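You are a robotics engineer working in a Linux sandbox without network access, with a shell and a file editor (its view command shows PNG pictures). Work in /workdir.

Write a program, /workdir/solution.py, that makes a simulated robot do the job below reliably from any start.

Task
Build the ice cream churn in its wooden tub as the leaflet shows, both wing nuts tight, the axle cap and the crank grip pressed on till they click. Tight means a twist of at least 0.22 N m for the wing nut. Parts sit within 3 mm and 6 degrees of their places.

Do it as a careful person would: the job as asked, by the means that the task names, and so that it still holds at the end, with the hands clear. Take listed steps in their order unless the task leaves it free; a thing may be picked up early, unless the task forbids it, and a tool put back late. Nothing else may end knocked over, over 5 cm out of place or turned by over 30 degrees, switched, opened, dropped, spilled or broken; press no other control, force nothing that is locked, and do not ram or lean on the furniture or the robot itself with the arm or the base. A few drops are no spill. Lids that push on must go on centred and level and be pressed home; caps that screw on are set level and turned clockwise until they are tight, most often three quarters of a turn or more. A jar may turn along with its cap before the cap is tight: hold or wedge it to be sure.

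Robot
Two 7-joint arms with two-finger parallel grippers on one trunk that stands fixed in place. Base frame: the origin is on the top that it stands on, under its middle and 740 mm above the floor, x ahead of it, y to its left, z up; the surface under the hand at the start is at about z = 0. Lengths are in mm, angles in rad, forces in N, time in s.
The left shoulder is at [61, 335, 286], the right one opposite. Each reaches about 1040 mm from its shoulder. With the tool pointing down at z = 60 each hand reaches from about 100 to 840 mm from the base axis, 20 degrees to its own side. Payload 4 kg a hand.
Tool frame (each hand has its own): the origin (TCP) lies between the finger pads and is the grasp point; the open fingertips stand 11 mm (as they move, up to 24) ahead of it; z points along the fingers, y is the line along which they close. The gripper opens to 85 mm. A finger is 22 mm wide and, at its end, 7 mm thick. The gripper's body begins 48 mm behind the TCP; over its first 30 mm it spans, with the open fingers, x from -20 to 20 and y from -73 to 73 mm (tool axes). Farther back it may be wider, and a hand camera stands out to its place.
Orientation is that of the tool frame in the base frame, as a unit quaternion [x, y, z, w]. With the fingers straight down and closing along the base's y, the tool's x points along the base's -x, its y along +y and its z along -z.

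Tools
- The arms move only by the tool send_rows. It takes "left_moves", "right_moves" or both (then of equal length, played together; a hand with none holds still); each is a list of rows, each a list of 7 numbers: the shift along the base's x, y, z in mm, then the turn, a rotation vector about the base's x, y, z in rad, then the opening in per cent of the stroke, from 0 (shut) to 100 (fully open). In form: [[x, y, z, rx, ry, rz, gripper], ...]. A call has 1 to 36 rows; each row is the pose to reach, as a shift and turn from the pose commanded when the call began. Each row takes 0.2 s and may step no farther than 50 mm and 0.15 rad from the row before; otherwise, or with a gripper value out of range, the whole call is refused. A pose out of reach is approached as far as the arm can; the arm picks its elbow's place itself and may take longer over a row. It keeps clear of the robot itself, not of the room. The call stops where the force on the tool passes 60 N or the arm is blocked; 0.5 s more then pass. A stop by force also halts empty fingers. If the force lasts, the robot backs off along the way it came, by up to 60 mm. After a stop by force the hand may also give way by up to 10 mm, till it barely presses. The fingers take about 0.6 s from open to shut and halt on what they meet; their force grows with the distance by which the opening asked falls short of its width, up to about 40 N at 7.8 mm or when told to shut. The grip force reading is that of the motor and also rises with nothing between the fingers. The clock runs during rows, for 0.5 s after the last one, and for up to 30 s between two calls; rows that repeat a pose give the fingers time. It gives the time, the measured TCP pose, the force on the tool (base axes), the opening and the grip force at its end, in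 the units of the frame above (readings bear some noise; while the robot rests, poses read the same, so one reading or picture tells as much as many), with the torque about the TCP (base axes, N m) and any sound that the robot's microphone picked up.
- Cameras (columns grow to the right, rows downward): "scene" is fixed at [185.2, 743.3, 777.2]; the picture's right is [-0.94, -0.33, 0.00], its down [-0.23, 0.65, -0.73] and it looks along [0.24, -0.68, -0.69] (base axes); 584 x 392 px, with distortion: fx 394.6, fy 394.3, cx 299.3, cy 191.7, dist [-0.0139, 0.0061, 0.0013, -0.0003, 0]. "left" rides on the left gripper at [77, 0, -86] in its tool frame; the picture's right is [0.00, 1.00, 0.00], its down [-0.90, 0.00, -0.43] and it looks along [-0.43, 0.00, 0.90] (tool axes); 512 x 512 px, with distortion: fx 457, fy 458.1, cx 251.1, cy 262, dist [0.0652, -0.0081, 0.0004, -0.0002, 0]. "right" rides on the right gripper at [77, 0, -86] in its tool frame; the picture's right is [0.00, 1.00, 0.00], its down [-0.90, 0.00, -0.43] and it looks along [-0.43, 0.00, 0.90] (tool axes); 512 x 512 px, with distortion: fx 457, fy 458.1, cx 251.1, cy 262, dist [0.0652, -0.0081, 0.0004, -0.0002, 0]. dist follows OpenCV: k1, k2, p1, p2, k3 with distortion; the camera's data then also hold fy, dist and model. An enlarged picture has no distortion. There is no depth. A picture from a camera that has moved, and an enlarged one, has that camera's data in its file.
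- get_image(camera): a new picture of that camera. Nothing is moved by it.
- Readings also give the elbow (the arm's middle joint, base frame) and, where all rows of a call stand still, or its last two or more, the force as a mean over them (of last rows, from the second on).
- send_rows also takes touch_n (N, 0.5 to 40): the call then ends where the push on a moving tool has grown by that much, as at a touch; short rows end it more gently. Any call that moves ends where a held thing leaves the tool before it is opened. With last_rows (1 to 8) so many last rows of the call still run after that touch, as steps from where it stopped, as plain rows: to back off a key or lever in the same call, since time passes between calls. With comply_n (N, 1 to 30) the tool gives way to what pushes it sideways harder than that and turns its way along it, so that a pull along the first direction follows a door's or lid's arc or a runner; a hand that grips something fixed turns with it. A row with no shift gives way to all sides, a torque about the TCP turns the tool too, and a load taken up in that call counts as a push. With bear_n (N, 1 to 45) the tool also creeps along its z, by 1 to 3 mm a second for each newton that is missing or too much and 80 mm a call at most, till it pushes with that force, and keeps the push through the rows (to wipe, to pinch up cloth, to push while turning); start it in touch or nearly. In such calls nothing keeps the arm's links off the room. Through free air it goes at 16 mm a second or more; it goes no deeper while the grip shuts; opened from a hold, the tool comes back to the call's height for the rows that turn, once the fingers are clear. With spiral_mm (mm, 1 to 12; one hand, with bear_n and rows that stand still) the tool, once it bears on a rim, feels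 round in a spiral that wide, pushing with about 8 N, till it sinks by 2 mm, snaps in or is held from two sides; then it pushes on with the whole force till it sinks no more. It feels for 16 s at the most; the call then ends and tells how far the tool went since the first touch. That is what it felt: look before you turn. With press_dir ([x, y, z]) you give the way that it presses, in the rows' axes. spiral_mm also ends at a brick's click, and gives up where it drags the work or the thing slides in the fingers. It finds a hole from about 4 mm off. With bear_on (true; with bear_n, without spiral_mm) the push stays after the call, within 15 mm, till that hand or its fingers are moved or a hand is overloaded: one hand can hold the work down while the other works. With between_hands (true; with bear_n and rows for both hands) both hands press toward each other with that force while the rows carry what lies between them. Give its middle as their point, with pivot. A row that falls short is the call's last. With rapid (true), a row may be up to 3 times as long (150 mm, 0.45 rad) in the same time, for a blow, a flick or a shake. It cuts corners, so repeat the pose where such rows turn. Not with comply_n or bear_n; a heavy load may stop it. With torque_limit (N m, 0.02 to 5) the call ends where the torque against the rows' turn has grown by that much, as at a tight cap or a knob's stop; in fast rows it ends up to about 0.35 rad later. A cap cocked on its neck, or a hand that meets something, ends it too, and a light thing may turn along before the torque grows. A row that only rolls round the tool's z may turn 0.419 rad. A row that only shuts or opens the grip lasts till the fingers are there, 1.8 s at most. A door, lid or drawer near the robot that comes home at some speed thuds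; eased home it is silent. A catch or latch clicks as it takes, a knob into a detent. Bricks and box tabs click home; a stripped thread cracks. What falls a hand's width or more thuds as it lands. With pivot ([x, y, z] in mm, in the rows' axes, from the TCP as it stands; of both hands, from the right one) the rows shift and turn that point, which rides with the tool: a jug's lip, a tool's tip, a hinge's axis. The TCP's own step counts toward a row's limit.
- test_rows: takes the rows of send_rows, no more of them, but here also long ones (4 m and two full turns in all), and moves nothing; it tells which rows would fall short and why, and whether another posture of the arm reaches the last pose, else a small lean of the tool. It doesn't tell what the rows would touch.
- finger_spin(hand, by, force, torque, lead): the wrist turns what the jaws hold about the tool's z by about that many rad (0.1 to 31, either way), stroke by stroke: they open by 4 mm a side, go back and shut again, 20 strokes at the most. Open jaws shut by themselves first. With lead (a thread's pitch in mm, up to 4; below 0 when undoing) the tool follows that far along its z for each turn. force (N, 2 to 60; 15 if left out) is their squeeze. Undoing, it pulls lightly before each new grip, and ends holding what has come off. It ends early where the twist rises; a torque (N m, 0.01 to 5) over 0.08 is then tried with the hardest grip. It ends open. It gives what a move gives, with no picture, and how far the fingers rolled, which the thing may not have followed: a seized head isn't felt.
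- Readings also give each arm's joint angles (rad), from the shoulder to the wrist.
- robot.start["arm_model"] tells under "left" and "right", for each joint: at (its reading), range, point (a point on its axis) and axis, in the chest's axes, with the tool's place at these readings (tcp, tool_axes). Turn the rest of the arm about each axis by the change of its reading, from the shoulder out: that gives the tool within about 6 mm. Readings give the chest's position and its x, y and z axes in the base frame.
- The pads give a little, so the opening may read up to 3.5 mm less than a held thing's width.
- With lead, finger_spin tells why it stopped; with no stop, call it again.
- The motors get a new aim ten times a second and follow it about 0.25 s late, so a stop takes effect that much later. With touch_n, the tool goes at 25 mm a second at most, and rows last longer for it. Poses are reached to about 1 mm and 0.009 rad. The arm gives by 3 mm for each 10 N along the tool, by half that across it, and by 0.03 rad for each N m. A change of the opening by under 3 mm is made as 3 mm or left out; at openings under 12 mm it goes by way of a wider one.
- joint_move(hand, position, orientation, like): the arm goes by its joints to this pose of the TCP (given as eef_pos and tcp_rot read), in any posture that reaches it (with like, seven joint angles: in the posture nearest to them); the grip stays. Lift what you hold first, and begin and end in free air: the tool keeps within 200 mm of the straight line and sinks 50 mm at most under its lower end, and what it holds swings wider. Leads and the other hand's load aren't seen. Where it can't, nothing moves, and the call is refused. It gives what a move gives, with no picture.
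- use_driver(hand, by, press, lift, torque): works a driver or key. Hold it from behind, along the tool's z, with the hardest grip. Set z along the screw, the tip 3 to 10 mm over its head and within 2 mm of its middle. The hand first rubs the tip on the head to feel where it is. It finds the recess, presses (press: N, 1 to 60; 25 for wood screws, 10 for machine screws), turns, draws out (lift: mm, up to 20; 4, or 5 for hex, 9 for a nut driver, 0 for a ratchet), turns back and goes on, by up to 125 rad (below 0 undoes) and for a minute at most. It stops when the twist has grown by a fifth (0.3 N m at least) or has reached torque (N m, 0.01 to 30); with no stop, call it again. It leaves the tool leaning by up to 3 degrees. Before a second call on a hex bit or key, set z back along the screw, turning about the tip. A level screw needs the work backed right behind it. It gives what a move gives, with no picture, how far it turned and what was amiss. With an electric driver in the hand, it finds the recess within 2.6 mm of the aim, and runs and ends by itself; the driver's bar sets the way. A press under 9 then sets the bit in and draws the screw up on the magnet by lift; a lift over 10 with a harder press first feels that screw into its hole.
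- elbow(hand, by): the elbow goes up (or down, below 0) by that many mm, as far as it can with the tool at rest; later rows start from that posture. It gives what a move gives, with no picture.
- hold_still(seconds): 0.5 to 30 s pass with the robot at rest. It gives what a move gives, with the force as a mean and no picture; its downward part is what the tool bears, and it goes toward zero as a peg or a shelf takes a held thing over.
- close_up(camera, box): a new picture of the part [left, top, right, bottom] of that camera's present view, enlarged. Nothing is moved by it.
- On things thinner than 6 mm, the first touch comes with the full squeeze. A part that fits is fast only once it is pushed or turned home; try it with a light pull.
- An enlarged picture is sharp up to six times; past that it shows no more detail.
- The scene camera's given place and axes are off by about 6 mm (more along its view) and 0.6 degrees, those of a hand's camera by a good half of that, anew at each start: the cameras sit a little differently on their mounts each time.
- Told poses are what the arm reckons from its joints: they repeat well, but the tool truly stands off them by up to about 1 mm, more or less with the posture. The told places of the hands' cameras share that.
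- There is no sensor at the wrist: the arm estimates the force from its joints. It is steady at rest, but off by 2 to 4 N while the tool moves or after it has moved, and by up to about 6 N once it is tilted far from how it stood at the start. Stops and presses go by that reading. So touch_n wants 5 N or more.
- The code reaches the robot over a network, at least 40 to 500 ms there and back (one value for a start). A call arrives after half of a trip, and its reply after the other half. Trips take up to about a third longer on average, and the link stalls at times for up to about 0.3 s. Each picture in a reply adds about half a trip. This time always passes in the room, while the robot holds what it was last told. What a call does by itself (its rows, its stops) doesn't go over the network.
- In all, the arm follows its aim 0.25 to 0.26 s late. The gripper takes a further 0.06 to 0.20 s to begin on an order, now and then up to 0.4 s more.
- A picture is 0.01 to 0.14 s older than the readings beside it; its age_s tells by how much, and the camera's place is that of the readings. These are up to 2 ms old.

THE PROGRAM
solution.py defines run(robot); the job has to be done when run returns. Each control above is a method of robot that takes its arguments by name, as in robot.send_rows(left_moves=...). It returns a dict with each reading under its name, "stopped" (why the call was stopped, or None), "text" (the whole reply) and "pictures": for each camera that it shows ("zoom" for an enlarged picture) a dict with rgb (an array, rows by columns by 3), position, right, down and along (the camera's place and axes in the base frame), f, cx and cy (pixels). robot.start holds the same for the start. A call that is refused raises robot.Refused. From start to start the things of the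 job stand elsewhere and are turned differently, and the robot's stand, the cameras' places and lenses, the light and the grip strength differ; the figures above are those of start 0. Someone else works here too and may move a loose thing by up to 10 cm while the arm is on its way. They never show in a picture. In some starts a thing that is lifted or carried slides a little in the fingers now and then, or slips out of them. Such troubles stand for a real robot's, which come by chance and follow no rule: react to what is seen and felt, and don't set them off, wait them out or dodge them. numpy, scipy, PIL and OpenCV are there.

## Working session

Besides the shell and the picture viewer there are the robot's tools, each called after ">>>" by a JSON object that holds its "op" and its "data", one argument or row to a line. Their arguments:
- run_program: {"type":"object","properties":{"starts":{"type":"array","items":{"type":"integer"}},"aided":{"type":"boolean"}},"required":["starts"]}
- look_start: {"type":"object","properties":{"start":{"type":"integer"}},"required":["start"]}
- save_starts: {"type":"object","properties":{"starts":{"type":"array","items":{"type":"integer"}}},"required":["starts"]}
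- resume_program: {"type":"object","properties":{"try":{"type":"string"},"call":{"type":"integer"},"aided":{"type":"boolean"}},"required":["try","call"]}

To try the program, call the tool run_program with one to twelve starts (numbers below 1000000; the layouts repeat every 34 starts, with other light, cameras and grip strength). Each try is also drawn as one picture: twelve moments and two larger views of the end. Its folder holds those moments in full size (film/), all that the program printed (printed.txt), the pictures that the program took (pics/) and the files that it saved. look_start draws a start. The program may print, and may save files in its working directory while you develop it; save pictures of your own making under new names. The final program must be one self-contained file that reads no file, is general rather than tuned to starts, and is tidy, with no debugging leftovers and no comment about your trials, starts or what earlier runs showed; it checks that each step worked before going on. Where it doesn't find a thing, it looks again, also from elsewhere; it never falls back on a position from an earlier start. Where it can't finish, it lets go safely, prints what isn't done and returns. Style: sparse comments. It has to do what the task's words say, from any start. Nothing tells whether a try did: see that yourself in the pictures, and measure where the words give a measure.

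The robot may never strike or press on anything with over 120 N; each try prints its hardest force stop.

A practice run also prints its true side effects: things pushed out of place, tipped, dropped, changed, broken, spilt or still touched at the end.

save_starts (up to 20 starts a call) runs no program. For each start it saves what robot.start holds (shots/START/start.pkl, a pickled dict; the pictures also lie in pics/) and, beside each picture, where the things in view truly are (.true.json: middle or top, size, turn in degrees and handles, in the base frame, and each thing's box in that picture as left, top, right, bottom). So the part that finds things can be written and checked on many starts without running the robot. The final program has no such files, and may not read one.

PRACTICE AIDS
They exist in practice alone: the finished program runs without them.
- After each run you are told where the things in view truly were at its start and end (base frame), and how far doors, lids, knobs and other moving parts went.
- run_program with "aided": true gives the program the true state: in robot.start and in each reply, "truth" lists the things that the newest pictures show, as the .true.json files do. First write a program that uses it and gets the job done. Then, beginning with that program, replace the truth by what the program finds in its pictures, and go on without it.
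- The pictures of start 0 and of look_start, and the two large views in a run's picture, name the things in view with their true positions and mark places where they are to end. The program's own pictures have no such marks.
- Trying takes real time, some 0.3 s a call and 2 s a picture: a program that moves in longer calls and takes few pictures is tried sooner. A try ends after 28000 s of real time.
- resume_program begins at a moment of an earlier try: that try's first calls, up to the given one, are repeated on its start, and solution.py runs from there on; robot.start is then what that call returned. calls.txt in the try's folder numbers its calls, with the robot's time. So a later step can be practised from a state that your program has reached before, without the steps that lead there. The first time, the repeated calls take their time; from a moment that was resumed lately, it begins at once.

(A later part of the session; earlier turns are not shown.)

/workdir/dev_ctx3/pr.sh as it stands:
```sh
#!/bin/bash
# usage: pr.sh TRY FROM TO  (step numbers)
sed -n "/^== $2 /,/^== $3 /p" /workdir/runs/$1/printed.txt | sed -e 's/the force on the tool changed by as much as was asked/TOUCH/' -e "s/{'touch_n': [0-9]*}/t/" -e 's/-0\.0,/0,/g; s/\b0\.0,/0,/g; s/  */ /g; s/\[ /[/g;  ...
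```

```bash
cd /workdir && cat dev/d_log.py dev/d_aid.py dev/t4.py dev/fake.py dev/pr.sh dev/resume.py dev/m.py dev/build.sh dev/layout.py
```

```text
# ---- dev logging
import inspect, traceback
LOG=dict(n=0,job=None,truth={})
_out=open('log.txt','w')
def log(*a): _out.write(' '.join(map(str,a))+'\n'); _out.flush()
def overlay(v,items,others=(),im=None):
    im=v.rgb.copy() if im is None else im
    for sh,T,col in items:
        rows=v.edges_of(sh,T,others); uv,n=v.trace(rows,T)
        for p in uv: cv2.circle(im,tuple(np.round(p*16).astype(int)),12,col,-1,cv2.LINE_AA,4)
    return im
def caller():
    f=sys._getframe(2)
    while f.f_code.co_name in('call','rows','glide','lower','set_fingers','_call','roll','<genexpr>'): f=f.f_back
    return f.f_code.co_name
import sys
def name_of(shape): return [k.name for k in TRUTH_NAMES.values() if k.shape.solids is shape.solids][0].replace(' ','')
def truth_of(shape,T):
    c=[(norm(np.array(t['centre'])-apply(T,k.shape.box.mean(0))),np.array(t['centre'])-apply(T,k.shape.box.mean(0)),t) for t in LOG.get('last',[]) for k in [TRUTH_NAMES.get(t['name'])] if k and k.shape.solids is shape.solids]
    if not c: return ''
    _,d,t=min(c,key=lambda x:x[0]); return f'true-est={d.round(1)} yaw={t["yaw"]} tilt={t["tilt"]}'
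def pack(v): return dict(png=cv2.imencode('.jpg',v.rgb,[1,95])[1],f=v.f,centre=v.centre,T=v.T,fingers=[b[1] for b in v.blockers])
def record(who,views,shape,T,F,others,frame):
    fr=pose(T[:3,3]) if frame is None else frame
    d=inv(fr)@F@inv(T)@fr; LOG['n']+=1
    v=views[-1]; name=name_of(shape)
    log(f'   [{LOG["n"]}] {who} {name} d={show(d).round(1)} sc={v.score(shape,T,others):.2f}>{v.score(shape,F,others):.2f}/{len(v.edges_of(shape,F,others))} at {show(F).round(1)}',truth_of(shape,F))
    cv2.imwrite(f'dbg{LOG["n"]:03d}_{who}_{name}.jpg',overlay(v,[(shape,F,(0,255,0))],others)[...,::-1])
    pickle.dump(dict(who=who,views=[pack(v) for v in views],T=T,F=F,name=name,frame=frame,truth=LOG.get('last'),others=[(name_of(s),P) for s,P in others]),open(f'dbg{LOG["n"]:03d}.pkl','wb'))
_refine=refine
def refine(views,shape,T,sigma,reach=3.0,others=(),frame=None):
    F=_refine(views,shape,T,sigma,reach,others,frame)
    f=sys._getframe(1); who=f.f_code.co_name
    if who not in ('search','locate','pinpoint','<listcomp>','<genexpr>'): record(who,views,shape,T,F,others,frame)
    return F
_locate=locate
def locate(view,kind,rest,centre,radius,others=()):
    s,F=_locate(view,kind,rest,centre,radius,others); who=sys._getframe(1).f_code.co_name
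    if who in('confirm','approach'): record('locate_'+who,[view],kind.shape,rest,F,others,None)
    elif s>0.3*kind.clarity: log(f'     cand {kind.name} {s:.2f} {F[:3,3].round()}',truth_of(kind.shape,F))
    return s,F
_pinpoint=pinpoint
def pinpoint(view,shape,T,point,yaws,others):
    s,F=_pinpoint(view,shape,T,point,yaws,others); record('pinpoint',[view],shape,T,F,others,pose(point)); return s,F
_note=Rig.note
def note(self,r):
    _note(self,r)
    if getattr(self,'things',None) is None or 'last' not in LOG: LOG['last']=r.get('truth',[])
Rig.note=note
_call=Rig.call
def call(self,name,**a):
    held=self.held
    try: return _call(self,name,**a)
    finally:
        r=self.now
        h=a.get('hand') or ('left' if 'left_moves' in a else 'right')
        if name!='joint_move' or r['stopped'] or held or r.get('heard'):
            opts={k:v for k,v in a.items() if not k.endswith('moves') and k!='hand'} if name!='joint_move' else 'J'
            last=np.round(a[h+'_moves'][-1],1)[[0,1,2,5]].tolist() if h+'_moves' in a else ''
            part=f' part={self.load[:3,3].round(1)}' if held else f' tcp={self.tool(h)[:3,3].round(1)}'
            who=caller()
            tq=f' M={r[h+"_ft_torque"][2]} q={np.round(r[h+"_joint angles"],1)[[2,6]]}' if who in('tighten','feels_tight','start_thread') else ''
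            log(f'{r["time"]:.0f} #{self.robot.n} {who} {h[0]} {last} {opts or ""}{part} F={r[h+"_wrist_force"]} w={r[h+"_grip_width"]}{tq} {(r["stopped"] or "").split(";")[0].split("): ")[-1]} {r.get("heard") or ""}')
Rig.call=call
_calibrate=calibrate
def calibrate(*a):
    m,T=_calibrate(*a); log('   calibrate',len(a[0]),show(m),show(T),truth_of(TUB.shape,T)); return m,T
_report=report
def report(t):
    _report(f'[{LOG["job"].rig.now["time"]:.0f}s] {t}'); log('!! TROUBLE',type(t).__name__,t,[f.name for f in traceback.extract_tb(t.__traceback__)][-4:])
_scan=Scout.scan
def scan(self,parts,fallen):
    t=time.process_time(); log('  scan',self.rig.hand,self.rig.tool(self.rig.hand)[:3,3].round(),fallen,len(parts)); _scan(self,parts,fallen)
    log('  scanned',round(time.process_time()-t,1),'s; missing',[p.name for p in parts if p.T is None])
Scout.scan=scan
_pick=Job.pick
def pick(self,part,plan):
    log(f'  plan {part.name} {plan.hand} cost={plan.cost:.1f} w={plan.width} tilt={np.degrees(angle_between((plan.start@plan.grasp)[:3,2],-Z)):.0f}/{np.degrees(angle_between((plan.goals[0]@plan.grasp)[:3,2],-Z)):.0f} from {show(plan.start).round()} to {show(plan.goals[0]).round()} cpu={time.process_time():.0f}')
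    _pick(self,part,plan)
Job.pick=pick
class Proxy:
    def __init__(s,robot,start=None,n=0): s.r=robot; s.start=start or robot.start; s.n=n; s.Refused=robot.Refused
    def __getattr__(s,name):
        f=getattr(s.r,name)
        def g(**a):
            s.n+=1; r=f(**a)
            if name in('get_image','close_up') and r.get('truth') is not None: LOG['last']=r['truth']
            return r
        return g
def plain(v):
    return {k:plain(x) for k,x in v.items()} if isinstance(v,dict) else v
def save(job,tag):
    rig=job.rig; st=plain({k:v for k,v in rig.robot.start.items() if k!='text'})
    for p in st['pictures'].values(): p['rgb']=np.zeros(p['rgb'].shape[:2]+(0,),np.uint8)
    pickle.dump(dict(n=rig.robot.n,start=st,rig={k:getattr(rig,k) for k in('mount','opening','folded','wall','aimed','hand')},things=[{k:v for k,v in vars(t).items() if k not in('kind','shape')} for t in rig.things],calibrated=job.scout.calibrated,ground=job.planner.ground.points),open(f'state_{tag}.pkl','wb'))
def begin(robot):
    if 'STATE' in globals():
        import base64; S=pickle.loads(base64.b64decode(STATE))
        job=Job(Proxy(robot,S['start'],S['n'])); job.rig.note(robot.start); vars(job.rig).update(S['rig']); job.scout.calibrated=S['calibrated']; job.planner.ground=Delaunay(S['ground'])
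        for t,d in zip(job.rig.things,S['things']): vars(t).update(d)
        LOG['job']=job; return job,FIRST
    LOG['job']=Job(Proxy(robot)); return LOG['job'],None
def run(robot):
    job,first=begin(robot); k=-1
    try:
        if first is None: job.prepare()
        for k,step in enumerate(STEPS[:globals().get('LAST',14)]):
            if k>=(first or 0): save(job,k); log('==',k,step.kind.name); job.build(step)
        print('done'); log('== 14 done')
    except Trouble as t: report(t); print('gave up at',k)
    except Exception: print(traceback.format_exc()[-900:]); log(traceback.format_exc())
    job.stand_back(); log('cpu',time.process_time())

import pickle, time
np.set_printoptions(precision=2,suppress=True,linewidth=200)
TRUTH_NAMES={'freezer block':BLOCK,'cream can':CAN,'churn paddle':PADDLE,'clear churn cover':COVER,'churn bridge':BRIDGE,'brass bush':BUSH,'small gear':SMALL_GEAR,'large gear':LARGE_GEAR,'crank arm':CRANK,'wing nut':NUT,'axle cap':CAP,'wooden crank grip':GRIP,'churn tub':TUB,'leaflet':LEAFLET}
def truth_pose(t):
    k=TRUTH_NAMES[t['name']]; R=turn(Z*np.radians(t['yaw']))
    if k is GRIP and t['tilt']>45: R=R@turn(-Y*np.radians(t['tilt']))
    mid=k.shape.box.mean(0)
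    if k is LEAFLET: mid=np.array([0,0,133])
    T=pose(t['centre'])@R@pose(-mid)
    if abs(t['foot_top_z'][0])<1 and t['tilt']<5: T[2,3]=0
    return k,T
def show(T): return np.r_[T[:3,3],np.degrees(rotvec(T))]
# planner-only test over layouts
import sys,types,os; os.chdir('/workdir')
exec(open('dev/d_data.py').read())
from fake import Fake
M=types.SimpleNamespace(**globals())
for n in map(int,sys.argv[1:]):
    robot=Fake(n,M); job=Job(robot); rig=job.rig
    for t in robot.start['truth']:
        k,T=truth_pose(t)
        if k is GRIP: T=GRIP.shape.grounded(T)
        th=[x for x in rig.things if x.kind is k and x.T is None][0]; th.T=T
    rig.wall=job.tub.T@shift(0,500,0); job.planner.ground=Delaunay([t.middle[:2] for t in job.scout.parts])
    out=[]; t0=time.time()
    off=job.stud_offset()
    if norm(off)>STUD_REACH:
        pull=pose(unit(off)*(norm(off)-STUD_REACH+12)); out.append(f'draw {norm(off):.0f} room {rig.clearance("left", raised(apply(pull @ job.tub.T, TUB.shape.skin[::7]), 0), [job.tub], -200):.0f}'); job.tub.T=pull@job.tub.T
    for step in STEPS:
        loose=[p for p in job.scout.parts if p.kind is step.kind and p.seat is None]
        part=min(loose,key=lambda p: job.planner.to_seat(p,p.T,step,job.tub.T) is None)
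        for hop in range(4):
            plan=job.planner.to_seat(part,part.T,step,job.tub.T)
            if plan: 
                rig.hand=plan.hand; break
            try: plan=job.planner.to_stop(part,step,job.tub.T)
            except Trouble as e: out.append(f'FAIL {part.name} {part.T[:2,3].round()}'); break
            rig.hand=plan.hand
            tl=lambda T: round(np.degrees(angle_between((T@plan.grasp)[:3,2],-Z)))
            out.append(f'{part.name.split()[-1]}:{plan.hand[0]} w{plan.width} {tl(plan.start)}/{tl(plan.goals[0])}'); part.T=plan.goals[0]
        part.seat=pose(step.at); part.T=job.tub.T@part.seat
    print(n,round(time.time()-t0),'s',' | '.join(out),flush=True)
import pickle, numpy as np, sys
sys.path.insert(0,'dev')
from layout import truth
class Fake:
    class Refused(Exception): pass
    def __init__(s,n,M):
        s.M=M; s.start=pickle.load(open(f'shots/{n}/start.pkl','rb')); s.start['truth']=truth(n); s.now=dict(s.start); s.arms={h:M.Arm(h,s.start) for h in M.HANDS}; s.moves=[]
    def put(s,hand,q):
        T=s.arms[hand].place(np.array(q))[0]
        s.now.update({hand+'_joint angles':list(q),hand+'_eef_pos':T[:3,3],hand+'_tcp_rot':s.M.Rotation.from_matrix(T[:3,:3]).as_quat()})
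    def joint_move(s,hand,position,orientation,like):
        s.moves.append((hand,np.array(s.now[hand+'_joint angles']),np.array(like)))
        s.now['time']+=1+3*abs(np.array(like)-s.now[hand+'_joint angles']).max(); s.put(hand,like); return dict(s.now)
    def get_image(s,camera): return s.start
#!/bin/bash
# usage: pr.sh TRY FROM TO [width]  (step numbers; FROM=-1 for the survey)
f=/workdir/runs/$1/log.txt
if [ $2 = -1 ]; then sed -n "1,/^== $3 /p" $f; else sed -n "/^== $2 /,/^== $3 /p" $f; fi | sed -e 's/the force on the tool changed by as much as was asked/TOUCH/' -e "s/{'touch_n': [0-9]*}/t/" -e "s/{'torque_limit': [0-9.]*}/tq/" -e 's/-0\.0,/0,/g; s/\b0\.0,/0,/g; s/-0\. /0 /g; s/\. / /g; s/  */ /g; s/\[ /[/g; s/, /,/g; s/ \]/]/g' | cut -c1-${4:-200}
import sys,pickle,base64,subprocess
t,tag=sys.argv[1:3]; raw=open(f'runs/{t}/state_{tag}.pkl','rb').read()
open('/tmp/state.py','w').write(f'\nSTATE={base64.b64encode(raw)!r}\nFIRST={int(tag)}\n')
subprocess.run(['dev/build.sh','dev/d_aid.py','dev/d_log.py','/tmp/state.py',*sys.argv[3:]]); print('resume',t,'call',pickle.loads(raw)['n'])
import sys,glob,cv2; sys.path.insert(0,'dev')
from u import mont
t=sys.argv[1]; n=int(sys.argv[2]); size=int(sys.argv[3]); ims=[]
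for a in sys.argv[4:]:
    f=(glob.glob(f'runs/{t}/dbg{int(a[1:]):03d}_*.jpg') if a[0]=='d' else glob.glob(f'runs/{t}/pics/{int(a):03d}_*.png'))[0]
    im=cv2.resize(cv2.imread(f),(size,size),interpolation=cv2.INTER_AREA); cv2.putText(im,a,(3,14),0,0.5,(255,255,0),1); ims.append(im[...,::-1])
mont(ims,n,'/tmp/m.png')
#!/bin/bash
# usage: dev/build.sh [extra files appended]
cd /workdir; cat dev/p[0-9]*.py "$@" > solution.py; python3 -m py_compile solution.py && wc -l solution.py
import json,pickle,numpy as np,cv2
def truth(s):
    best=[]
    for c in ['scene','left','right']:
        t=json.load(open(f'shots/{s}/pics/000_{c}.true.json'))['things']
        if len(t)>len(best): best=t
    return best
if __name__=='__main__':
  col={'freezer block':(255,100,0),'cream can':(90,90,90),'churn paddle':(200,0,200),'clear churn cover':(200,200,0),'churn bridge':(0,0,255),'brass bush':(0,120,160),'small gear':(0,200,255),'large gear':(0,160,0),'crank arm':(0,0,160),'wing nut':(0,0,0),'axle cap':(120,0,0),'wooden crank grip':(60,120,200),'churn tub':(0,80,150),'leaflet':(150,150,150)}
  W,H=470,390;k=0.33
  for page in range(3):
    im=np.full((H*3,W*4,3),255,np.uint8)
    for i in range(12):
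        s=page*12+i
        if s>33: break
        ox,oy=W*(i%4),H*(i//4)
        P=lambda x,y:(int(ox+W/2-y*k),int(oy+H-30-x*k))
        cv2.rectangle(im,(ox,oy),(ox+W,oy+H),(0,0,0))
        cv2.putText(im,str(s),(ox+5,oy+20),0,0.7,(0,0,0),2)
        for y in (330,-330): 
            cv2.circle(im,P(60,y),int(46*k),(0,0,0),-1); cv2.circle(im,P(60,y),int(800*k),(220,220,220),1)
        cv2.circle(im,P(0,0),int(30*k),(100,0,0),-1)
        for t in truth(s):
            a=np.radians(t['yaw']);c=t['centre'];sx,sy=t['size'][:2]
            if t['name']=='wooden crank grip': sx=40;sy=40
            if sx==sy and 'paddle' not in t['name']: cv2.circle(im,P(*c[:2]),int(sx/2*k),col[t['name']],2);continue
            pts=[P(c[0]+np.cos(a)*u*sx/2-np.sin(a)*v*sy/2,c[1]+np.sin(a)*u*sx/2+np.cos(a)*v*sy/2) for u,v in((1,1),(1,-1),(-1,-1),(-1,1))]
            cv2.polylines(im,[np.array(pts)],True,col[t['name']],2)
            if 'tub' in t['name']: cv2.line(im,P(*c[:2]),P(c[0]+np.cos(a)*120,c[1]+np.sin(a)*120),(0,0,0),2)
    cv2.imwrite(f'pics/lay{page}.png',im)
```

```bash
cd /workdir && dev/build.sh dev/d_aid.py dev/d_log.py
```

```text
1947 solution.py
```

>>> {"op": "run_program", "data": {
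  "starts": [0,6,12,19],
  "aided": true
}}

```text
start 0: the program ran to its end; ended at 691 s after 423 calls; force stops 0; side effects: none; picture: runs/018_start0/film.png
truly, at the start (base frame, mm): freezer block middle [344.0, 179.0, 66.0], turned -44.0 degrees; freezer block middle [521.0, 70.0, 66.0], turned 139.0 degrees; cream can middle [574.0, 232.0, 64.0], turned 108.0 degrees; churn paddle middle [353.0, -324.0, 86.0], turned 41.0 degrees; clear churn cover middle [497.0, 381.0, 11.0], turned -126.0 degrees; churn bridge middle [397.0, -189.0, 26.0], turned -164.0 degrees; brass bush middle [310.0, 238.0, 9.0], turned 68.0 degrees; small gear middle [160.0, 89.0, 5.0], turned -150.0 degrees; large gear middle [124.0, -125.0, 11.0], turned 83.0 degrees; crank arm middle [670.0, -255.0, 15.0], turned -89.0 degrees; wing nut middle [412.0, 230.0, 9.0], turned -136.0 degrees; wing nut middle [551.0, -16.0, 9.0], turned 139.0 degrees; axle cap middle [165.0, -213.0, 8.0], turned -150.0 degrees; wooden crank grip middle [259.0, -310.0, 12.0], turned -33.0 degrees; churn tub middle [345.0, 0.0, 90.0], turned -90.0 degrees; leaflet middle [749.0, 36.0, 133.0], turned -90.0 degrees
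truly, at the end (base frame, mm): freezer block middle [412.0, 0.0, 78.0], turned -89.0 degrees; freezer block middle [280.0, 0.0, 78.0], turned 90.0 degrees; cream can middle [345.0, -1.0, 76.0], turned 108.0 degrees; churn paddle middle [346.0, -1.0, 102.0], turned 90.0 degrees; clear churn cover middle [345.0, 0.0, 145.0], turned 129.0 degrees; churn bridge middle [511.0, 126.0, 26.0], turned 0.0 degrees; brass bush middle [310.0, 238.0, 9.0], turned 68.0 degrees; small gear middle [160.0, 89.0, 5.0], turned -150.0 degrees; large gear middle [124.0, -125.0, 11.0], turned 83.0 degrees; crank arm middle [670.0, -255.0, 15.0], turned -89.0 degrees; wing nut middle [412.0, 230.0, 9.0], turned -136.0 degrees; wing nut middle [551.0, -16.0, 9.0], turned 139.0 degrees; axle cap middle [165.0, -213.0, 8.0], turned -150.0 degrees; wooden crank grip middle [255.0, -316.0, 12.0], turned -111.0 degrees
solution.py:1506: RuntimeWarning: Mean of empty slice.
  merit += rig.camera_at(hand, look).sees(points, [(rig.held.shape, look @ rig.hold), *rig.scenery(host)]).mean()
  ret = ret.dtype.type(ret / rcount)
Trouble: [321s] there is no room over the seat.
Trouble: [331s] there is no room over the seat.
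Trouble: [334s] there is no room over the seat.
Trouble: [362s] there is no room over the seat.
Trouble: [369s] there is no room over the seat.
Trouble: [372s] there is no room over the seat.
Trouble: [399s] there is no room over the seat.
Trouble: [406s] there is no room over the seat.
Trouble: [410s] there is no room over the seat.
Trouble: [436s] there is no room over the seat.
Trouble: [444s] there is no room over the seat.
Trouble: [447s] there is no room over the seat.
Trouble: [474s] there is no room over the seat.
Trouble: [482s] there is no room over the seat.
Trouble: [486s] there is no room over the seat.
Trouble: [512s] there is no room over the seat.
Trouble: [520s] there is no room over the seat.
Trouble: [523s] there is no room over the seat.
Trouble: [549s] there is no room over the seat.
Trouble: [556s] there is no room over the seat.
Trouble: [560s] there is no room over the seat.
Trouble: [586s] there is no room over the seat.
Trouble: [593s] there is no room over the seat.
Trouble: [597s] there is no room over the seat.
Trouble: [623s] there is no room over the seat.
Trouble: [630s] there is no room over the seat.
Trouble: [633s] there is no room over the seat.
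Trouble: [660s] there is no room over the seat.
Trouble: [667s] there is no room over the seat.
Trouble: [670s] there is no room over the seat.
Trouble: [670s] the bridge could not be built in.
gave up at 5

start 6: the program ran to its end; ended at 936 s after 441 calls; force stops 0; side effects: none; picture: runs/018_start6/film.png
truly, at the start (base frame, mm): freezer block middle [105.0, 149.0, 66.0], turned -179.0 degrees; freezer block middle [161.0, 219.0, 66.0], turned 80.0 degrees; cream can middle [214.0, -44.0, 64.0], turned -56.0 degrees; churn paddle middle [511.0, -97.0, 86.0], turned 5.0 degrees; clear churn cover middle [81.0, -120.0, 11.0], turned -54.0 degrees; churn bridge middle [672.0, -337.0, 26.0], turned -68.0 degrees; brass bush middle [319.0, 107.0, 9.0], turned -148.0 degrees; small gear middle [194.0, -266.0, 5.0], turned 165.0 degrees; large gear middle [574.0, -475.0, 11.0], turned -14.0 degrees; crank arm middle [328.0, -477.0, 15.0], turned -140.0 degrees; wing nut middle [157.0, 93.0, 9.0], turned 102.0 degrees; axle cap middle [315.0, -585.0, 8.0], turned 90.0 degrees; wooden crank grip middle [491.0, -400.0, 12.0], turned -31.0 degrees; leaflet middle [548.0, 123.0, 133.0], turned -43.0 degrees; churn tub middle [350.0, -216.0, 90.0], turned -45.0 degrees
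truly, at the end (base frame, mm): freezer block middle [397.0, -168.0, 78.0], turned 135.0 degrees; freezer block middle [303.0, -262.0, 78.0], turned -46.0 degrees; cream can middle [350.0, -215.0, 76.0], turned -130.0 degrees; churn paddle middle [350.0, -215.0, 102.0], turned -45.0 degrees; clear churn cover middle [351.0, -215.0, 145.0], turned -68.0 degrees; churn bridge middle [264.0, -13.0, 26.0], turned -1.0 degrees; brass bush middle [319.0, 107.0, 9.0], turned -148.0 degrees; small gear middle [194.0, -266.0, 5.0], turned 165.0 degrees; large gear middle [574.0, -475.0, 11.0], turned -14.0 degrees; wing nut middle [157.0, 93.0, 9.0], turned 102.0 degrees; wing nut middle [493.0, -308.0, 9.0], turned -48.0 degrees; axle cap middle [315.0, -585.0, 8.0], turned 90.0 degrees; wooden crank grip middle [491.0, -400.0, 12.0], turned -31.0 degrees
solution.py:1506: RuntimeWarning: Mean of empty slice.
  merit += rig.camera_at(hand, look).sees(points, [(rig.held.shape, look @ rig.hold), *rig.scenery(host)]).mean()
  ret = ret.dtype.type(ret / rcount)
Trouble: [491s] there is no room over the seat.
Trouble: [500s] there is no room over the seat.
Trouble: [505s] there is no room over the seat.
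Trouble: [539s] there is no room over the seat.
Trouble: [551s] there is no room over the seat.
Trouble: [555s] there is no room over the seat.
Trouble: [590s] there is no room over the seat.
Trouble: [602s] there is no room over the seat.
Trouble: [606s] there is no room over the seat.
Trouble: [640s] there is no room over the seat.
Trouble: [652s] there is no room over the seat.
Trouble: [656s] there is no room over the seat.
Trouble: [690s] there is no room over the seat.
Trouble: [702s] there is no room over the seat.
Trouble: [706s] there is no room over the seat.
Trouble: [740s] the bridge left the fingers.
Trouble: [774s] there is no room over the seat.
Trouble: [786s] there is no room over the seat.
Trouble: [790s] there is no room over the seat.
Trouble: [824s] there is no room over the seat.
Trouble: [836s] there is no room over the seat.
Trouble: [841s] there is no room over the seat.
Trouble: [874s] there is no room over the seat.
Trouble: [886s] there is no room over the seat.
Trouble: [890s] there is no room over the seat.
Trouble: [925s] the bridge left the fingers.
Trouble: [925s] the bridge could not be built in.
gave up at 5

start 12: the program ran to its end; ended at 133 s after 111 calls; force stops 0; side effects: none; picture: runs/018_start12/film.png
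truly, at the start (base frame, mm): freezer block middle [182.0, 298.0, 66.0], turned -102.0 degrees; freezer block middle [447.0, 187.0, 66.0], turned 108.0 degrees; cream can middle [27.0, 161.0, 64.0], turned -3.0 degrees; churn paddle middle [361.0, -289.0, 86.0], turned -88.0 degrees; clear churn cover middle [285.0, 524.0, 11.0], turned 71.0 degrees; churn bridge middle [260.0, -185.0, 26.0], turned -3.0 degrees; brass bush middle [349.0, 306.0, 9.0], turned 123.0 degrees; small gear middle [481.0, 442.0, 5.0], turned 74.0 degrees; large gear middle [170.0, -337.0, 11.0], turned 12.0 degrees; crank arm middle [463.0, 65.0, 15.0], turned -69.0 degrees; wing nut middle [381.0, 215.0, 9.0], turned 162.0 degrees; wing nut middle [93.0, -38.0, 9.0], turned 56.0 degrees; axle cap middle [435.0, -16.0, 8.0], turned 159.0 degrees; wooden crank grip middle [125.0, -104.0, 12.0], turned 1.0 degrees; leaflet middle [628.0, 76.0, 133.0], turned -90.0 degrees; churn tub middle [245.0, 100.0, 90.0], turned -90.0 degrees
truly, at the end (base frame, mm): freezer block middle [182.0, 298.0, 66.0], turned -102.0 degrees; freezer block middle [447.0, 187.0, 66.0], turned 108.0 degrees; cream can middle [27.0, 161.0, 64.0], turned -3.0 degrees; churn paddle middle [361.0, -289.0, 86.0], turned -88.0 degrees; clear churn cover middle [285.0, 524.0, 11.0], turned 71.0 degrees; churn bridge middle [260.0, -185.0, 26.0], turned -3.0 degrees; brass bush middle [349.0, 306.0, 9.0], turned 123.0 degrees; small gear middle [481.0, 442.0, 5.0], turned 74.0 degrees; large gear middle [170.0, -337.0, 11.0], turned 12.0 degrees; crank arm middle [463.0, 65.0, 15.0], turned -69.0 degrees; wing nut middle [381.0, 215.0, 9.0], turned 162.0 degrees; wing nut middle [93.0, -38.0, 9.0], turned 56.0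 degrees; axle cap middle [435.0, -16.0, 8.0], turned 159.0 degrees; wooden crank grip middle [125.0, -104.0, 12.0], turned 1.0 degrees
Trouble: [89s] joint_move was refused: it found no way there; nothing moved.
Trouble: [94s] joint_move was refused: it found no way there; nothing moved.
Trouble: [99s] joint_move was refused: it found no way there; nothing moved.
Trouble: [103s] joint_move was refused: it found no way there; nothing moved.
Trouble: [108s] joint_move was refused: it found no way there; nothing moved.
Trouble: [111s] joint_move was refused: it found no way there; nothing moved.
Trouble: [115s] joint_move was refused: it found no way there; nothing moved.
Trouble: [119s] joint_move was refused: it found no way there; nothing moved.
Trouble: [122s] joint_move was refused: it found no way there; nothing moved.
Trouble: [126s] joint_move was refused: it found no way there; nothing moved.
Trouble: [126s] the freezer block could not be built in.
gave up at 0

start 19: the program ran to its end; ended at 953 s after 517 calls; force stops 0; side effects: none; picture: runs/018_start19/film.png
truly, at the start (base frame, mm): freezer block middle [453.0, 121.0, 66.0], turned -14.0 degrees; freezer block middle [234.0, 163.0, 66.0], turned -1.0 degrees; cream can middle [420.0, -185.0, 64.0], turned 106.0 degrees; churn paddle middle [659.0, -189.0, 86.0], turned -171.0 degrees; clear churn cover middle [350.0, 9.0, 11.0], turned -9.0 degrees; churn bridge middle [843.0, 150.0, 26.0], turned -174.0 degrees; brass bush middle [378.0, 123.0, 9.0], turned 144.0 degrees; small gear middle [202.0, -37.0, 5.0], turned -151.0 degrees; large gear middle [732.0, 15.0, 11.0], turned -2.0 degrees; crank arm middle [582.0, 193.0, 15.0], turned 71.0 degrees; wing nut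 middle [424.0, 202.0, 9.0], turned 121.0 degrees; wing nut middle [876.0, -121.0, 9.0], turned -64.0 degrees; axle cap middle [677.0, 222.0, 8.0], turned 58.0 degrees; wooden crank grip middle [836.0, -20.0, 12.0], turned 36.0 degrees; leaflet middle [550.0, 399.0, 133.0], turned 0.0 degrees; churn tub middle [550.0, -5.0, 90.0], turned 0.0 degrees
truly, at the end (base frame, mm): freezer block middle [550.0, 60.0, 78.0], turned 0.0 degrees; freezer block middle [550.0, -70.0, 78.0], turned 0.0 degrees; cream can middle [551.0, -4.0, 76.0], turned 79.0 degrees; churn paddle middle [551.0, -4.0, 102.0], turned 179.0 degrees; clear churn cover middle [551.0, -5.0, 145.0], turned -8.0 degrees; churn bridge middle [430.0, -120.0, 92.0], turned 75.0 degrees; brass bush middle [378.0, 123.0, 9.0], turned 144.0 degrees; small gear middle [202.0, -37.0, 5.0], turned -151.0 degrees; large gear middle [732.0, 15.0, 11.0], turned -2.0 degrees; crank arm middle [582.0, 193.0, 15.0], turned 71.0 degrees; wing nut middle [424.0, 202.0, 9.0], turned 121.0 degrees; wing nut middle [876.0, -121.0, 9.0], turned -64.0 degrees; axle cap middle [677.0, 222.0, 8.0], turned 58.0 degrees; wooden crank grip middle [841.0, -26.0, 12.0], turned -42.0 degrees
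solution.py:1506: RuntimeWarning: Mean of empty slice.
  merit += rig.camera_at(hand, look).sees(points, [(rig.held.shape, look @ rig.hold), *rig.scenery(host)]).mean()
  ret = ret.dtype.type(ret / rcount)
Trouble: [366s] there is no room over the seat.
Trouble: [377s] there is no room over the seat.
Trouble: [381s] there is no room over the seat.
Trouble: [407s] there is no room over the seat.
Trouble: [415s] there is no room over the seat.
Trouble: [418s] there is no room over the seat.
Trouble: [445s] there is no room over the seat.
Trouble: [453s] there is no room over the seat.
Trouble: [456s] there is no room over the seat.
Trouble: [483s] there is no room over the seat.
Trouble: [490s] the bridge left the fingers.
Trouble: [585s] not found: bridge.
Trouble: [674s] not found: bridge.
Trouble: [762s] not found: bridge.
Trouble: [850s] not found: bridge.
Trouble: [943s] not found: bridge.
Trouble: [943s] the bridge could not be built in.
gave up at 5
```

```bash
cd /workdir; bash dev/pr.sh 018_start6 -1 0 150 | grep -v cand | head -70; grep -c cand runs/018_start6/log.txt
```

```text
 calibrate 3 [-2.49 -1.82 -0.25 -0.48 -0.08 0.27] [350.52 -215.55 0 0 0 -45.22] true-est=[-0.5 -0.4 0] yaw=-45.0 tilt=0
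 scan left [270 103 450.] False 14
 [1] locate_confirm freezerblock d=[-0.5 0.3 0 0 0 179.5] sc=0.82>0.84/167 at [106.7 150.7 0 0 0 178.8] true-est=[-1.7 -1.7 0.5] yaw=-179.0 tilt=0
 [2] locate_confirm freezerblock d=[-0.6 0.2 0 0 0 -0.1] sc=0.70>0.74/205 at [163 220.6 0 0 0 86.7] true-est=[-2 -1.6 0.5] yaw=80.0 tilt=0
 [3] locate_confirm freezerblock d=[-0.6 0.2 0 0 0 -0.1] sc=0.71>0.75/205 at [163 220.6 0 0 0 86.7] true-est=[-2 -1.6 0.5] yaw=80.0 tilt=0
 [4] locate_confirm creamcan d=[-1.5 -0.7 0 0 0 0] sc=0.71>0.95/238 at [214.9 -42.5 0 0 0 0] true-est=[-0.9 -1.5 0] yaw=-56.0 tilt=0
 [5] locate_confirm creamcan d=[2 -0.9 0 0 0 0] sc=0.53>0.54/226 at [228.8 -22.6 0 0 0 0] true-est=[-14.8 -21.4 0] yaw=-56.0 tilt=0
 [6] locate_confirm cover d=[-0.3 0.2 0 0 0 0] sc=0.77>0.83/227 at [81.6 -118 0 0 0 0] true-est=[-0.6 -2 0.5] yaw=-54.0 tilt=0
 [7] locate_confirm bush d=[-0.7 -0.1 0 0 0 0] sc=0.93>0.98/166 at [320 108.2 0 0 0 0] true-est=[-1 -1.2 0] yaw=-148.0 tilt=0
 [8] locate_confirm axlecap d=[-1.2 -2.8 0 0 0 0] sc=0.25>0.26/69 at [156.3 95.3 0 0 0 0] true-est=[158.7 -680.3 0] yaw=90.0 tilt=0
 [9] locate_confirm paddle d=[-3.6 0.3 0 0 0 174.8] sc=0.34>0.51/302 at [510.4 -97.3 0 0 0 -175.7] true-est=[0.6 0.3 0.5] yaw=5.0 tilt=0
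 [10] locate_confirm wingnut d=[-0.7 0 0 0 0 -0.7] sc=0.34>0.68/221 at [158 94.5 0 0 0 102.4] true-est=[-1 -1.5 0] yaw=102.0 tilt=0
 [11] locate_confirm wingnut d=[-1.8 -3.1 0 0 0 1.4] sc=0.22>0.23/184 at [340 213.4 0 0 0 54.1] true-est=[-183 -120.4 0] yaw=102.0 tilt=0
 [12] locate_confirm wingnut d=[1.4 1.2 0 0 0 162.8] sc=0.14>0.18/202 at [418.4 -147.2 0 0 0 -65.1] true-est=[-261.4 240.2 0] yaw=102.0 tilt=0
 [13] locate_confirm wingnut d=[-0.1 -1.3 0 0 0 168.8] sc=0.22>0.28/207 at [193.6 -243.5 0 0 0 -162.3] true-est=[-36.6 336.5 0] yaw=102.0 tilt=0
 [14] locate_confirm wingnut d=[-5.6 -1.3 0 0 0 -3.8] sc=0.13>0.68/221 at [158 94.5 0 0 0 102.4] true-est=[-1 -1.5 0] yaw=102.0 tilt=0
 [15] locate_confirm wingnut d=[-1.9 -3.3 0 0 0 1.3] sc=0.25>0.26/184 at [339.9 213.1 0 0 0 54.1] true-est=[-182.9 -120.1 0] yaw=102.0 tilt=0
 [16] locate_confirm wingnut d=[0.6 1.9 0 0 0 164.6] sc=0.14>0.19/213 at [417.6 -146.6 0 0 0 -63.3] true-est=[-260.6 239.6 0] yaw=102.0 tilt=0
 [17] locate_confirm wingnut d=[0.4 -0.3 0 0 0 158.3] sc=0.21>0.27/212 at [194.1 -242.4 0 0 0 -172.8] true-est=[-37.1 335.4 0] yaw=102.0 tilt=0
 scanned 6.9 s; missing ['paddle','bridge','small gear','large gear','crank','axle cap','crank grip']
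 scan left [70 -104 450.] False 7
 [18] locate_confirm smallgear d=[-0.4 0.4 0 0 0 0.1] sc=0.61>0.74/289 at [193.9 -266.2 0 0 0 74.7] true-est=[0.1 0.2 0] yaw=165.0 tilt=0
 [19] locate_confirm axlecap d=[1.8 -5.8 0 0 0 0] sc=0.19>0.33/60 at [182.1 -254.2 0 0 0 0] true-est=[132.9 -330.8 0] yaw=90.0 tilt=0
 [20] locate_confirm paddle d=[-0.2 -4.1 0 0 0 7.9] sc=0.18>0.30/273 at [88.9 -280.8 0 0 0 107] true-est=[422.1 183.8 0.5] yaw=5.0 tilt=0
 scanned 3.4 s; missing ['paddle','bridge','small gear','large gear','crank','axle cap','crank grip']
 scan right [397 -477 448.] False 7
 [21] locate_confirm crank d=[-0.6 -0.2 0 0 0 0.4] sc=0.89>0.94/297 at [351.8 -457.6 0 0 0 -139.8] true-est=[-3.1 -2 0] yaw=-140.0 tilt=0
 [22] locate_confirm crank d=[-0.9 0.3 0 0 0 -5.2] sc=0.32>0.38/318 at [717.2 -435.6 0 0 0 108.2] true-est=[-380.7 -67 0] yaw=-140.0 tilt=0
 [23] locate_confirm crank d=[-1.1 0.4 0 0 0 -0.1] sc=0.33>0.36/189 at [645.5 -252.2 0 0 0 -75.7] true-est=[-324.2 -198.6 0] yaw=-140.0 tilt=0
 [24] locate_confirm crankgrip d=[-0.5 -0.1 0 0 0 -0.2] sc=0.84>0.91/118 at [511.8 -408.4 10.5 -103.5 28.8 114.5] true-est=[-3.7 -1.9 -0.5] yaw=-31.0 
 [25] locate_confirm crankgrip d=[-2.2 -0.4 0 0 0 0] sc=0.13>0.20/62 at [488.5 -404.2 0 0 0 0] true-est=[2.5 4.2 -8] yaw=-31.0 tilt=84
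 [26] locate_confirm largegear d=[-0.8 -0.2 0 0 0 0.1] sc=0.39>0.73/508 at [577.3 -472.9 0 0 0 75.7] true-est=[-3.3 -2.1 0] yaw=-14.0 tilt=0
 [27] locate_confirm axlecap d=[-0.4 -0.2 0 0 0 0] sc=0.90>0.96/68 at [317.7 -583.6 0 0 0 0] true-est=[-2.7 -1.4 0] yaw=90.0 tilt=0
 [28] locate_confirm paddle d=[2.4 -4.2 0 0 0 109.9] sc=0.07>0.10/329 at [479.8 -316.9 0 0 0 -97.1] true-est=[31.2 219.9 0.5] yaw=5.0 tilt=0
 [29] locate_confirm paddle d=[4.4 0.9 0 0 0 0.9] sc=0.17>0.13/150 at [254.4 -269.5 0 0 0 164.8] true-est=[256.6 172.5 0.5] yaw=5.0 tilt=0
 scanned 6.9 s; missing ['paddle','bridge','small gear']
 scan right [614 -276 448.] False 3
 [30] locate_confirm bridge d=[-0.3 -0.3 0 0 0 0] sc=0.91>0.93/379 at [673.9 -334 0 0 0 -68.2] true-est=[-1.9 -3 0.5] yaw=-68.0 tilt=0
 scanned 2.5 s; missing ['paddle','small gear']
 scan right [166 -386 338.] True 2
 [31] locate_confirm smallgear d=[-0.1 -0.5 0 0 0 -0.1] sc=0.59>0.70/299 at [196.8 -262.4 0 0 0 75] true-est=[-2.8 -3.6 0] yaw=165.0 tilt=0
 [32] locate_confirm paddle d=[0.2 -2.3 0 0 0 31.7] sc=0.11>0.23/265 at [109.2 -321.6 0 0 0 127.2] true-est=[401.8 224.6 0.5] yaw=5.0 tilt=0
 [33] locate_confirm paddle d=[-3.6 1.9 0 0 0 -0.3] sc=0.22>0.23/375 at [127.6 -323.8 30.4 -99.4 -7.6 75.7] true-est=[452.3 176.3 55.6] yaw=5.0 tilt=0
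 [34] locate_confirm paddle d=[-5.7 -4.5 0 0 0 -7.1] sc=0.18>0.20/448 at [131.5 -335.8 30.4 90.5 -88.7 -126.7] true-est=[441.1 179.5 55.6] yaw=5.0 til
 [35] locate_confirm paddle d=[-0.7 3.2 0 0 0 1.7] sc=0.19>0.20/393 at [123 -320.9 38.7 -103.9 -27.8 54.5] true-est=[455.2 174 64.4] yaw=5.0 tilt=0
 scanned 14.4 s; missing ['paddle','small gear']
 scan right [92 44 338.] True 2
 [36] locate_confirm paddle d=[-2.8 3 0 0 0 1.4] sc=0.20>0.25/142 at [30 55.7 0 0 0 27.2] true-est=[481 -152.7 0.5] yaw=5.0 tilt=0
 [37] locate_confirm paddle d=[3.9 -3.2 0 0 0 -1.3] sc=0.25>0.24/502 at [48.8 42 30.4 101.2 -33.1 -95] true-est=[546.8 -126 55.6] yaw=5.0 tilt=0
 [38] locate_confirm paddle d=[102.4 -23.9 0 0 0 -140.1] sc=0.19>0.25/517 at [66.6 29 38.7 -93.7 -70.1 82.9] true-est=[527.6 -115.8 64.4] yaw=5.0 tilt
 [39] locate_confirm paddle d=[-1.7 0.4 0 0 0 1.5] sc=0.16>0.21/607 at [-59.4 59.3 38.7 59.1 87.8 46.6] true-est=[486.6 -154.5 64.4] yaw=5.0 tilt=0
 scanned 15.7 s; missing ['paddle','small gear']
 scan right [498 -92 338.] True 2
 [40] locate_confirm paddle d=[0.1 -0.2 0 0 0 -0.1] sc=0.56>0.56/154 at [509.4 -93.6 0 0 0 4.7] true-est=[1.6 -3.4 0.5] yaw=5.0 tilt=0
 [41] locate_confirm paddle d=[-3 -2 0 0 0 2.6] sc=0.15>0.19/208 at [411.9 -100.5 0 0 0 16.9] true-est=[99.1 3.5 0.5] yaw=5.0 tilt=0
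 [42] locate_confirm paddle d=[-3.5 -8.5 0 0 0 -4.4] sc=0.27>0.40/225 at [444.6 -158.3 30.4 99.1 -56.5 -110] true-est=[149.3 40.1 55.6] yaw=5.0 tilt=0
 scanned 13.0 s; missing ['small gear']
 scan right [602 -514 339.] True 1
 scanned 0.1 s; missing ['small gear']
 scan right [268 249 338.] True 1
 scanned 0.1 s; missing ['small gear']
 scan right [-62 -112 335.] True 1
 scanned 0.1 s; missing ['small gear']
 scan right [414 -710 339.] True 1
 scanned 0.1 s; missing ['small gear']
 scan right [782 -311 340.] True 1
 scanned 0.1 s; missing ['small gear']
 scan right [337 -245 338.] True 1
 [43] locate_confirm smallgear d=[0 -0.4 0 0 0 -0.1] sc=0.63>0.70/284 at [193 -262.6 0 0 0 74.9] true-est=[1 -3.4 0] yaw=165.0 tilt=0
 scanned 0.6 s; missing ['small gear']
75
```

```bash
cd /workdir && bash dev/pr.sh 018_start0 0 2 170 | head -60
```

```text
== 0 freezer block
 plan freezer block left cost=2.7 w=48 tilt=0/0 from [343 178 0 0 0 135.] to [411 0 12 0 0 90.] cpu=19
79 #49 approach l [0,0,0,0.0] tcp=[494.4 -222.9 448] F=[-0.3,1.1,1.2] w=64.3 
 [29] locate_approach freezerblock d=[2.3 2.7 0 0 0 0.5] sc=0.19>0.66/69 at [345.8 180.2 0 0 0 135.7] true-est=[-1.8 -1.2 0.5] yaw=-44.0 tilt=0
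86 #52 approach l [34.3,34.4,-67.9,0.0] tcp=[346.1 179.9 170] F=[-0.5,-1.5,-1.2] w=64.3 
 [30] approach freezerblock d=[-1.2 -1.3 -2.7 0 0 -1.7] sc=0.26>0.67/151 at [344.6 178.9 -2.7 0 0 134] true-est=[-0.6 0.1 3.2] yaw=-44.0 tilt=0
88 #54 approach l [-1.4,-1.0,-41.8,-0.0] t tcp=[344.3 178.5 128.4] F=[-0.5,0,-0.5] w=64.3 
90 #55 pick l [0,0,0,0.0] tcp=[344.3 178.5 128.7] F=[-0.5,0.2,-0.3] w=48.4 
92 #56 lift_clear l [-0.1,-0.2,30.0,0.0] t part=[345 179.4 30.5] F=[0.7,-0.8,-2.8] w=48.4 
 [31] measure_hold freezerblock d=[0.1 0.2 0.9 0 -0.6 -0.3] sc=0.59>0.71/162 at [344.8 178.4 29.6 -0.1 0.5 134.4] true-est=[-0.9 0.1 0.9] yaw=-45.0 tilt=0
98 #58 swing_to l J part=[344.1 178.8 349.5] F=[2.2,-1.1,-3.4] w=48.4 
100 #59 swing_to l J part=[356.3 0.5 349.6] F=[1.9,-0.1,-0.8] w=48.4 
103 #60 swing_to l J part=[356 0.5 129.7] F=[0.1,0.2,-0.9] w=48.4 
 [32] measure_hold freezerblock d=[0.4 0.1 1.4 0.1 -0.2 0.4] sc=0.71>0.80/162 at [356.5 0.3 128.3 0.1 -0.1 89.9] true-est=[-1.5 -0.1 2.2] yaw=-89.0 tilt=1
 [33] aim tub d=[0.8 -0.2 0 0 0 0] sc=0.64>0.73/320 at [346 -0.3 0 0 0 -90] true-est=[-1 0.3 0] yaw=-90.0 tilt=0
105 #63 aim l [55.4,-0.4,1.8,0.0] part=[412.3 -0.4 129.7] F=[0.1,0.5,-0.2] w=48.4 
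 [34] measure_hold freezerblock d=[0.1 0 0 0 -0.2 -0.1] sc=0.81>0.83/162 at [412.4 -0.5 129.7 0 0.3 89.9] true-est=[-1.7 0.3 1.8] yaw=-89.0 tilt=0
108 #65 enter l [-0.6,-0.1,-50.9,0.0] t part=[410.4 -0.1 78.4] F=[0.3,-0.4,-2.6] w=48.4 
110 #66 enter l [0.5,-0.1,-8.3,0.0] t part=[412 0.1 70.7] F=[0.8,-0.2,-3.0] w=48.4 
115 #67 settle l [-0.1,0.2,-60.3,0.0] t part=[412 -0.4 10.3] F=[3.5,-0.3,0.2] w=48.4 
116 #68 back_off l [0,0,0,0.0] tcp=[410.5 -0.4 141] F=[3.4,-0.6,0.7] w=56.4 
117 #69 back_off l [-0.3,-0.2,23.9,0.0] tcp=[410.2 -0.2 165.5] F=[1.6,-1.0,-1.6] w=56.4 
 [35] measure freezerblock d=[0.6 -0.1 0 0 0.6 0.7] sc=0.52>0.82/73 at [412.6 -0.4 10.3 0.5 0.4 90.6] true-est=[-1.2 0.5 2.2] yaw=-89.0 tilt=0
120 #71 lift_clear l [0,0,30.2,0.0] t tcp=[409.8 0 195.4] F=[2.5,-0.8,-1.8] w=56.4 
== 1 freezer block
 plan freezer block left cost=2.0 w=48 tilt=0/0 from [521 69 0 0 0 134.] to [280 0 12 0 0 90.] cpu=22
 [36] locate_approach freezerblock d=[2.7 2.4 0 0 0 7] sc=0.23>0.61/69 at [523.7 71.7 0 0 0 141] true-est=[-2.7 -1.7 0.5] yaw=139.0 tilt=0
124 #74 approach l [34.7,33.4,-68.0,0.1] tcp=[523.7 71.5 169.9] F=[1.2,-1.3,-1.2] w=64.3 
 [37] approach freezerblock d=[-1.5 -1.7 -2.6 0 0 -1.6] sc=0.31>0.76/154 at [522.3 70 -2.6 0 0 139.4] true-est=[-1.3 0 3.1] yaw=139.0 tilt=0
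127 #76 approach l [-1.3,-1.4,-41.7,-0.0] t tcp=[521.3 69.8 128.5] F=[0.6,-1.5,0.0] w=64.3 
129 #77 pick l [0,0,0,0.0] tcp=[521.8 70 129] F=[0.7,-1.6,0.1] w=48.0 
131 #78 lift_clear l [-0.2,0,30.2,0.0] t part=[522 70.6 31] F=[2.1,-1.5,-4.8] w=48.0 
 [38] measure_hold freezerblock d=[0.1 0.5 2.3 -0.1 -1 0.4] sc=0.29>0.77/162 at [521.8 68.7 28.7 0 1.1 139.1] true-est=[-1.2 -0.6 1.9] yaw=140.0 tilt=0
134 #80 swing_to l J part=[521.5 68.3 188.6] F=[2.0,-0.6,-4.0] w=48.0 
137 #81 swing_to l J part=[224.2 -1.4 188.6] F=[1.8,-0.7,-0.8] w=48.0 
138 #82 swing_to l J part=[224.4 -1.7 128.8] F=[0.5,-2.5,-2.8] w=48.0 
 [39] measure_hold freezerblock d=[0 0.2 0.3 0.1 0 -0.3] sc=0.79>0.85/162 at [225 -1.8 128.5 -0.2 0.2 90.4] true-est=[-0.9 0.6 2] yaw=91.0 tilt=1
 [40] aim tub d=[0.4 0.2 0 0 0 0] sc=0.76>0.80/193 at [346.3 -0.1 0 0 0 -90] true-est=[-1.3 0.1 0] yaw=-90.0 tilt=0
140 #85 aim l [55.4,1.2,1.2,-0.0] part=[279.9 1.2 129.8] F=[-0.8,-1.0,-1.7] w=48.0 
 [41] measure_hold freezerblock d=[0 0 0.1 0 0.3 0] sc=0.83>0.81/162 at [281.4 1 129.8 0 -0.5 90.4] true-est=[-2 0.3 2.8] yaw=91.0 tilt=1
144 #87 enter l [-0.1,-0.2,-51.0,-0.0] t part=[279.6 -0.8 79.3] F=[-0.3,-1.9,-2.2] w=48.0 
146 #88 enter l [0.2,0.2,-8.8,0.0] t part=[280.7 0.1 70.8] F=[-0.7,-1.4,-2.8] w=48.0 
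150 #89 settle l [0,0.1,-60.1,-0.0] t part=[280.6 0 10] F=[1.2,-0.8,-1.1] w=48.0 
152 #90 back_off l [0,0,0,0.0] tcp=[278.9 -0.3 141.3] F=[1.3,-0.6,-0.1] w=56.0 
153 #91 back_off l [-0.3,-0.3,23.9,0.0] tcp=[279 -0.2 165.5] F=[1.1,-1.1,-3.3] w=56.0 
 [42] measure freezerblock d=[0.3 -0.2 -0.2 -0.2 0.7 -0.2] sc=0.49>0.86/98 at [280.9 -0.2 9.8 0.4 0.5 89.6] true-est=[-1.5 0.1 2.7] yaw=90.0 tilt=0
155 #93 lift_clear l [0.1,0,30.1,0.0] t tcp=[278.7 -0.1 195.5] F=[0.5,0.1,-2.6] w=56.0 
== 2 cream can
```

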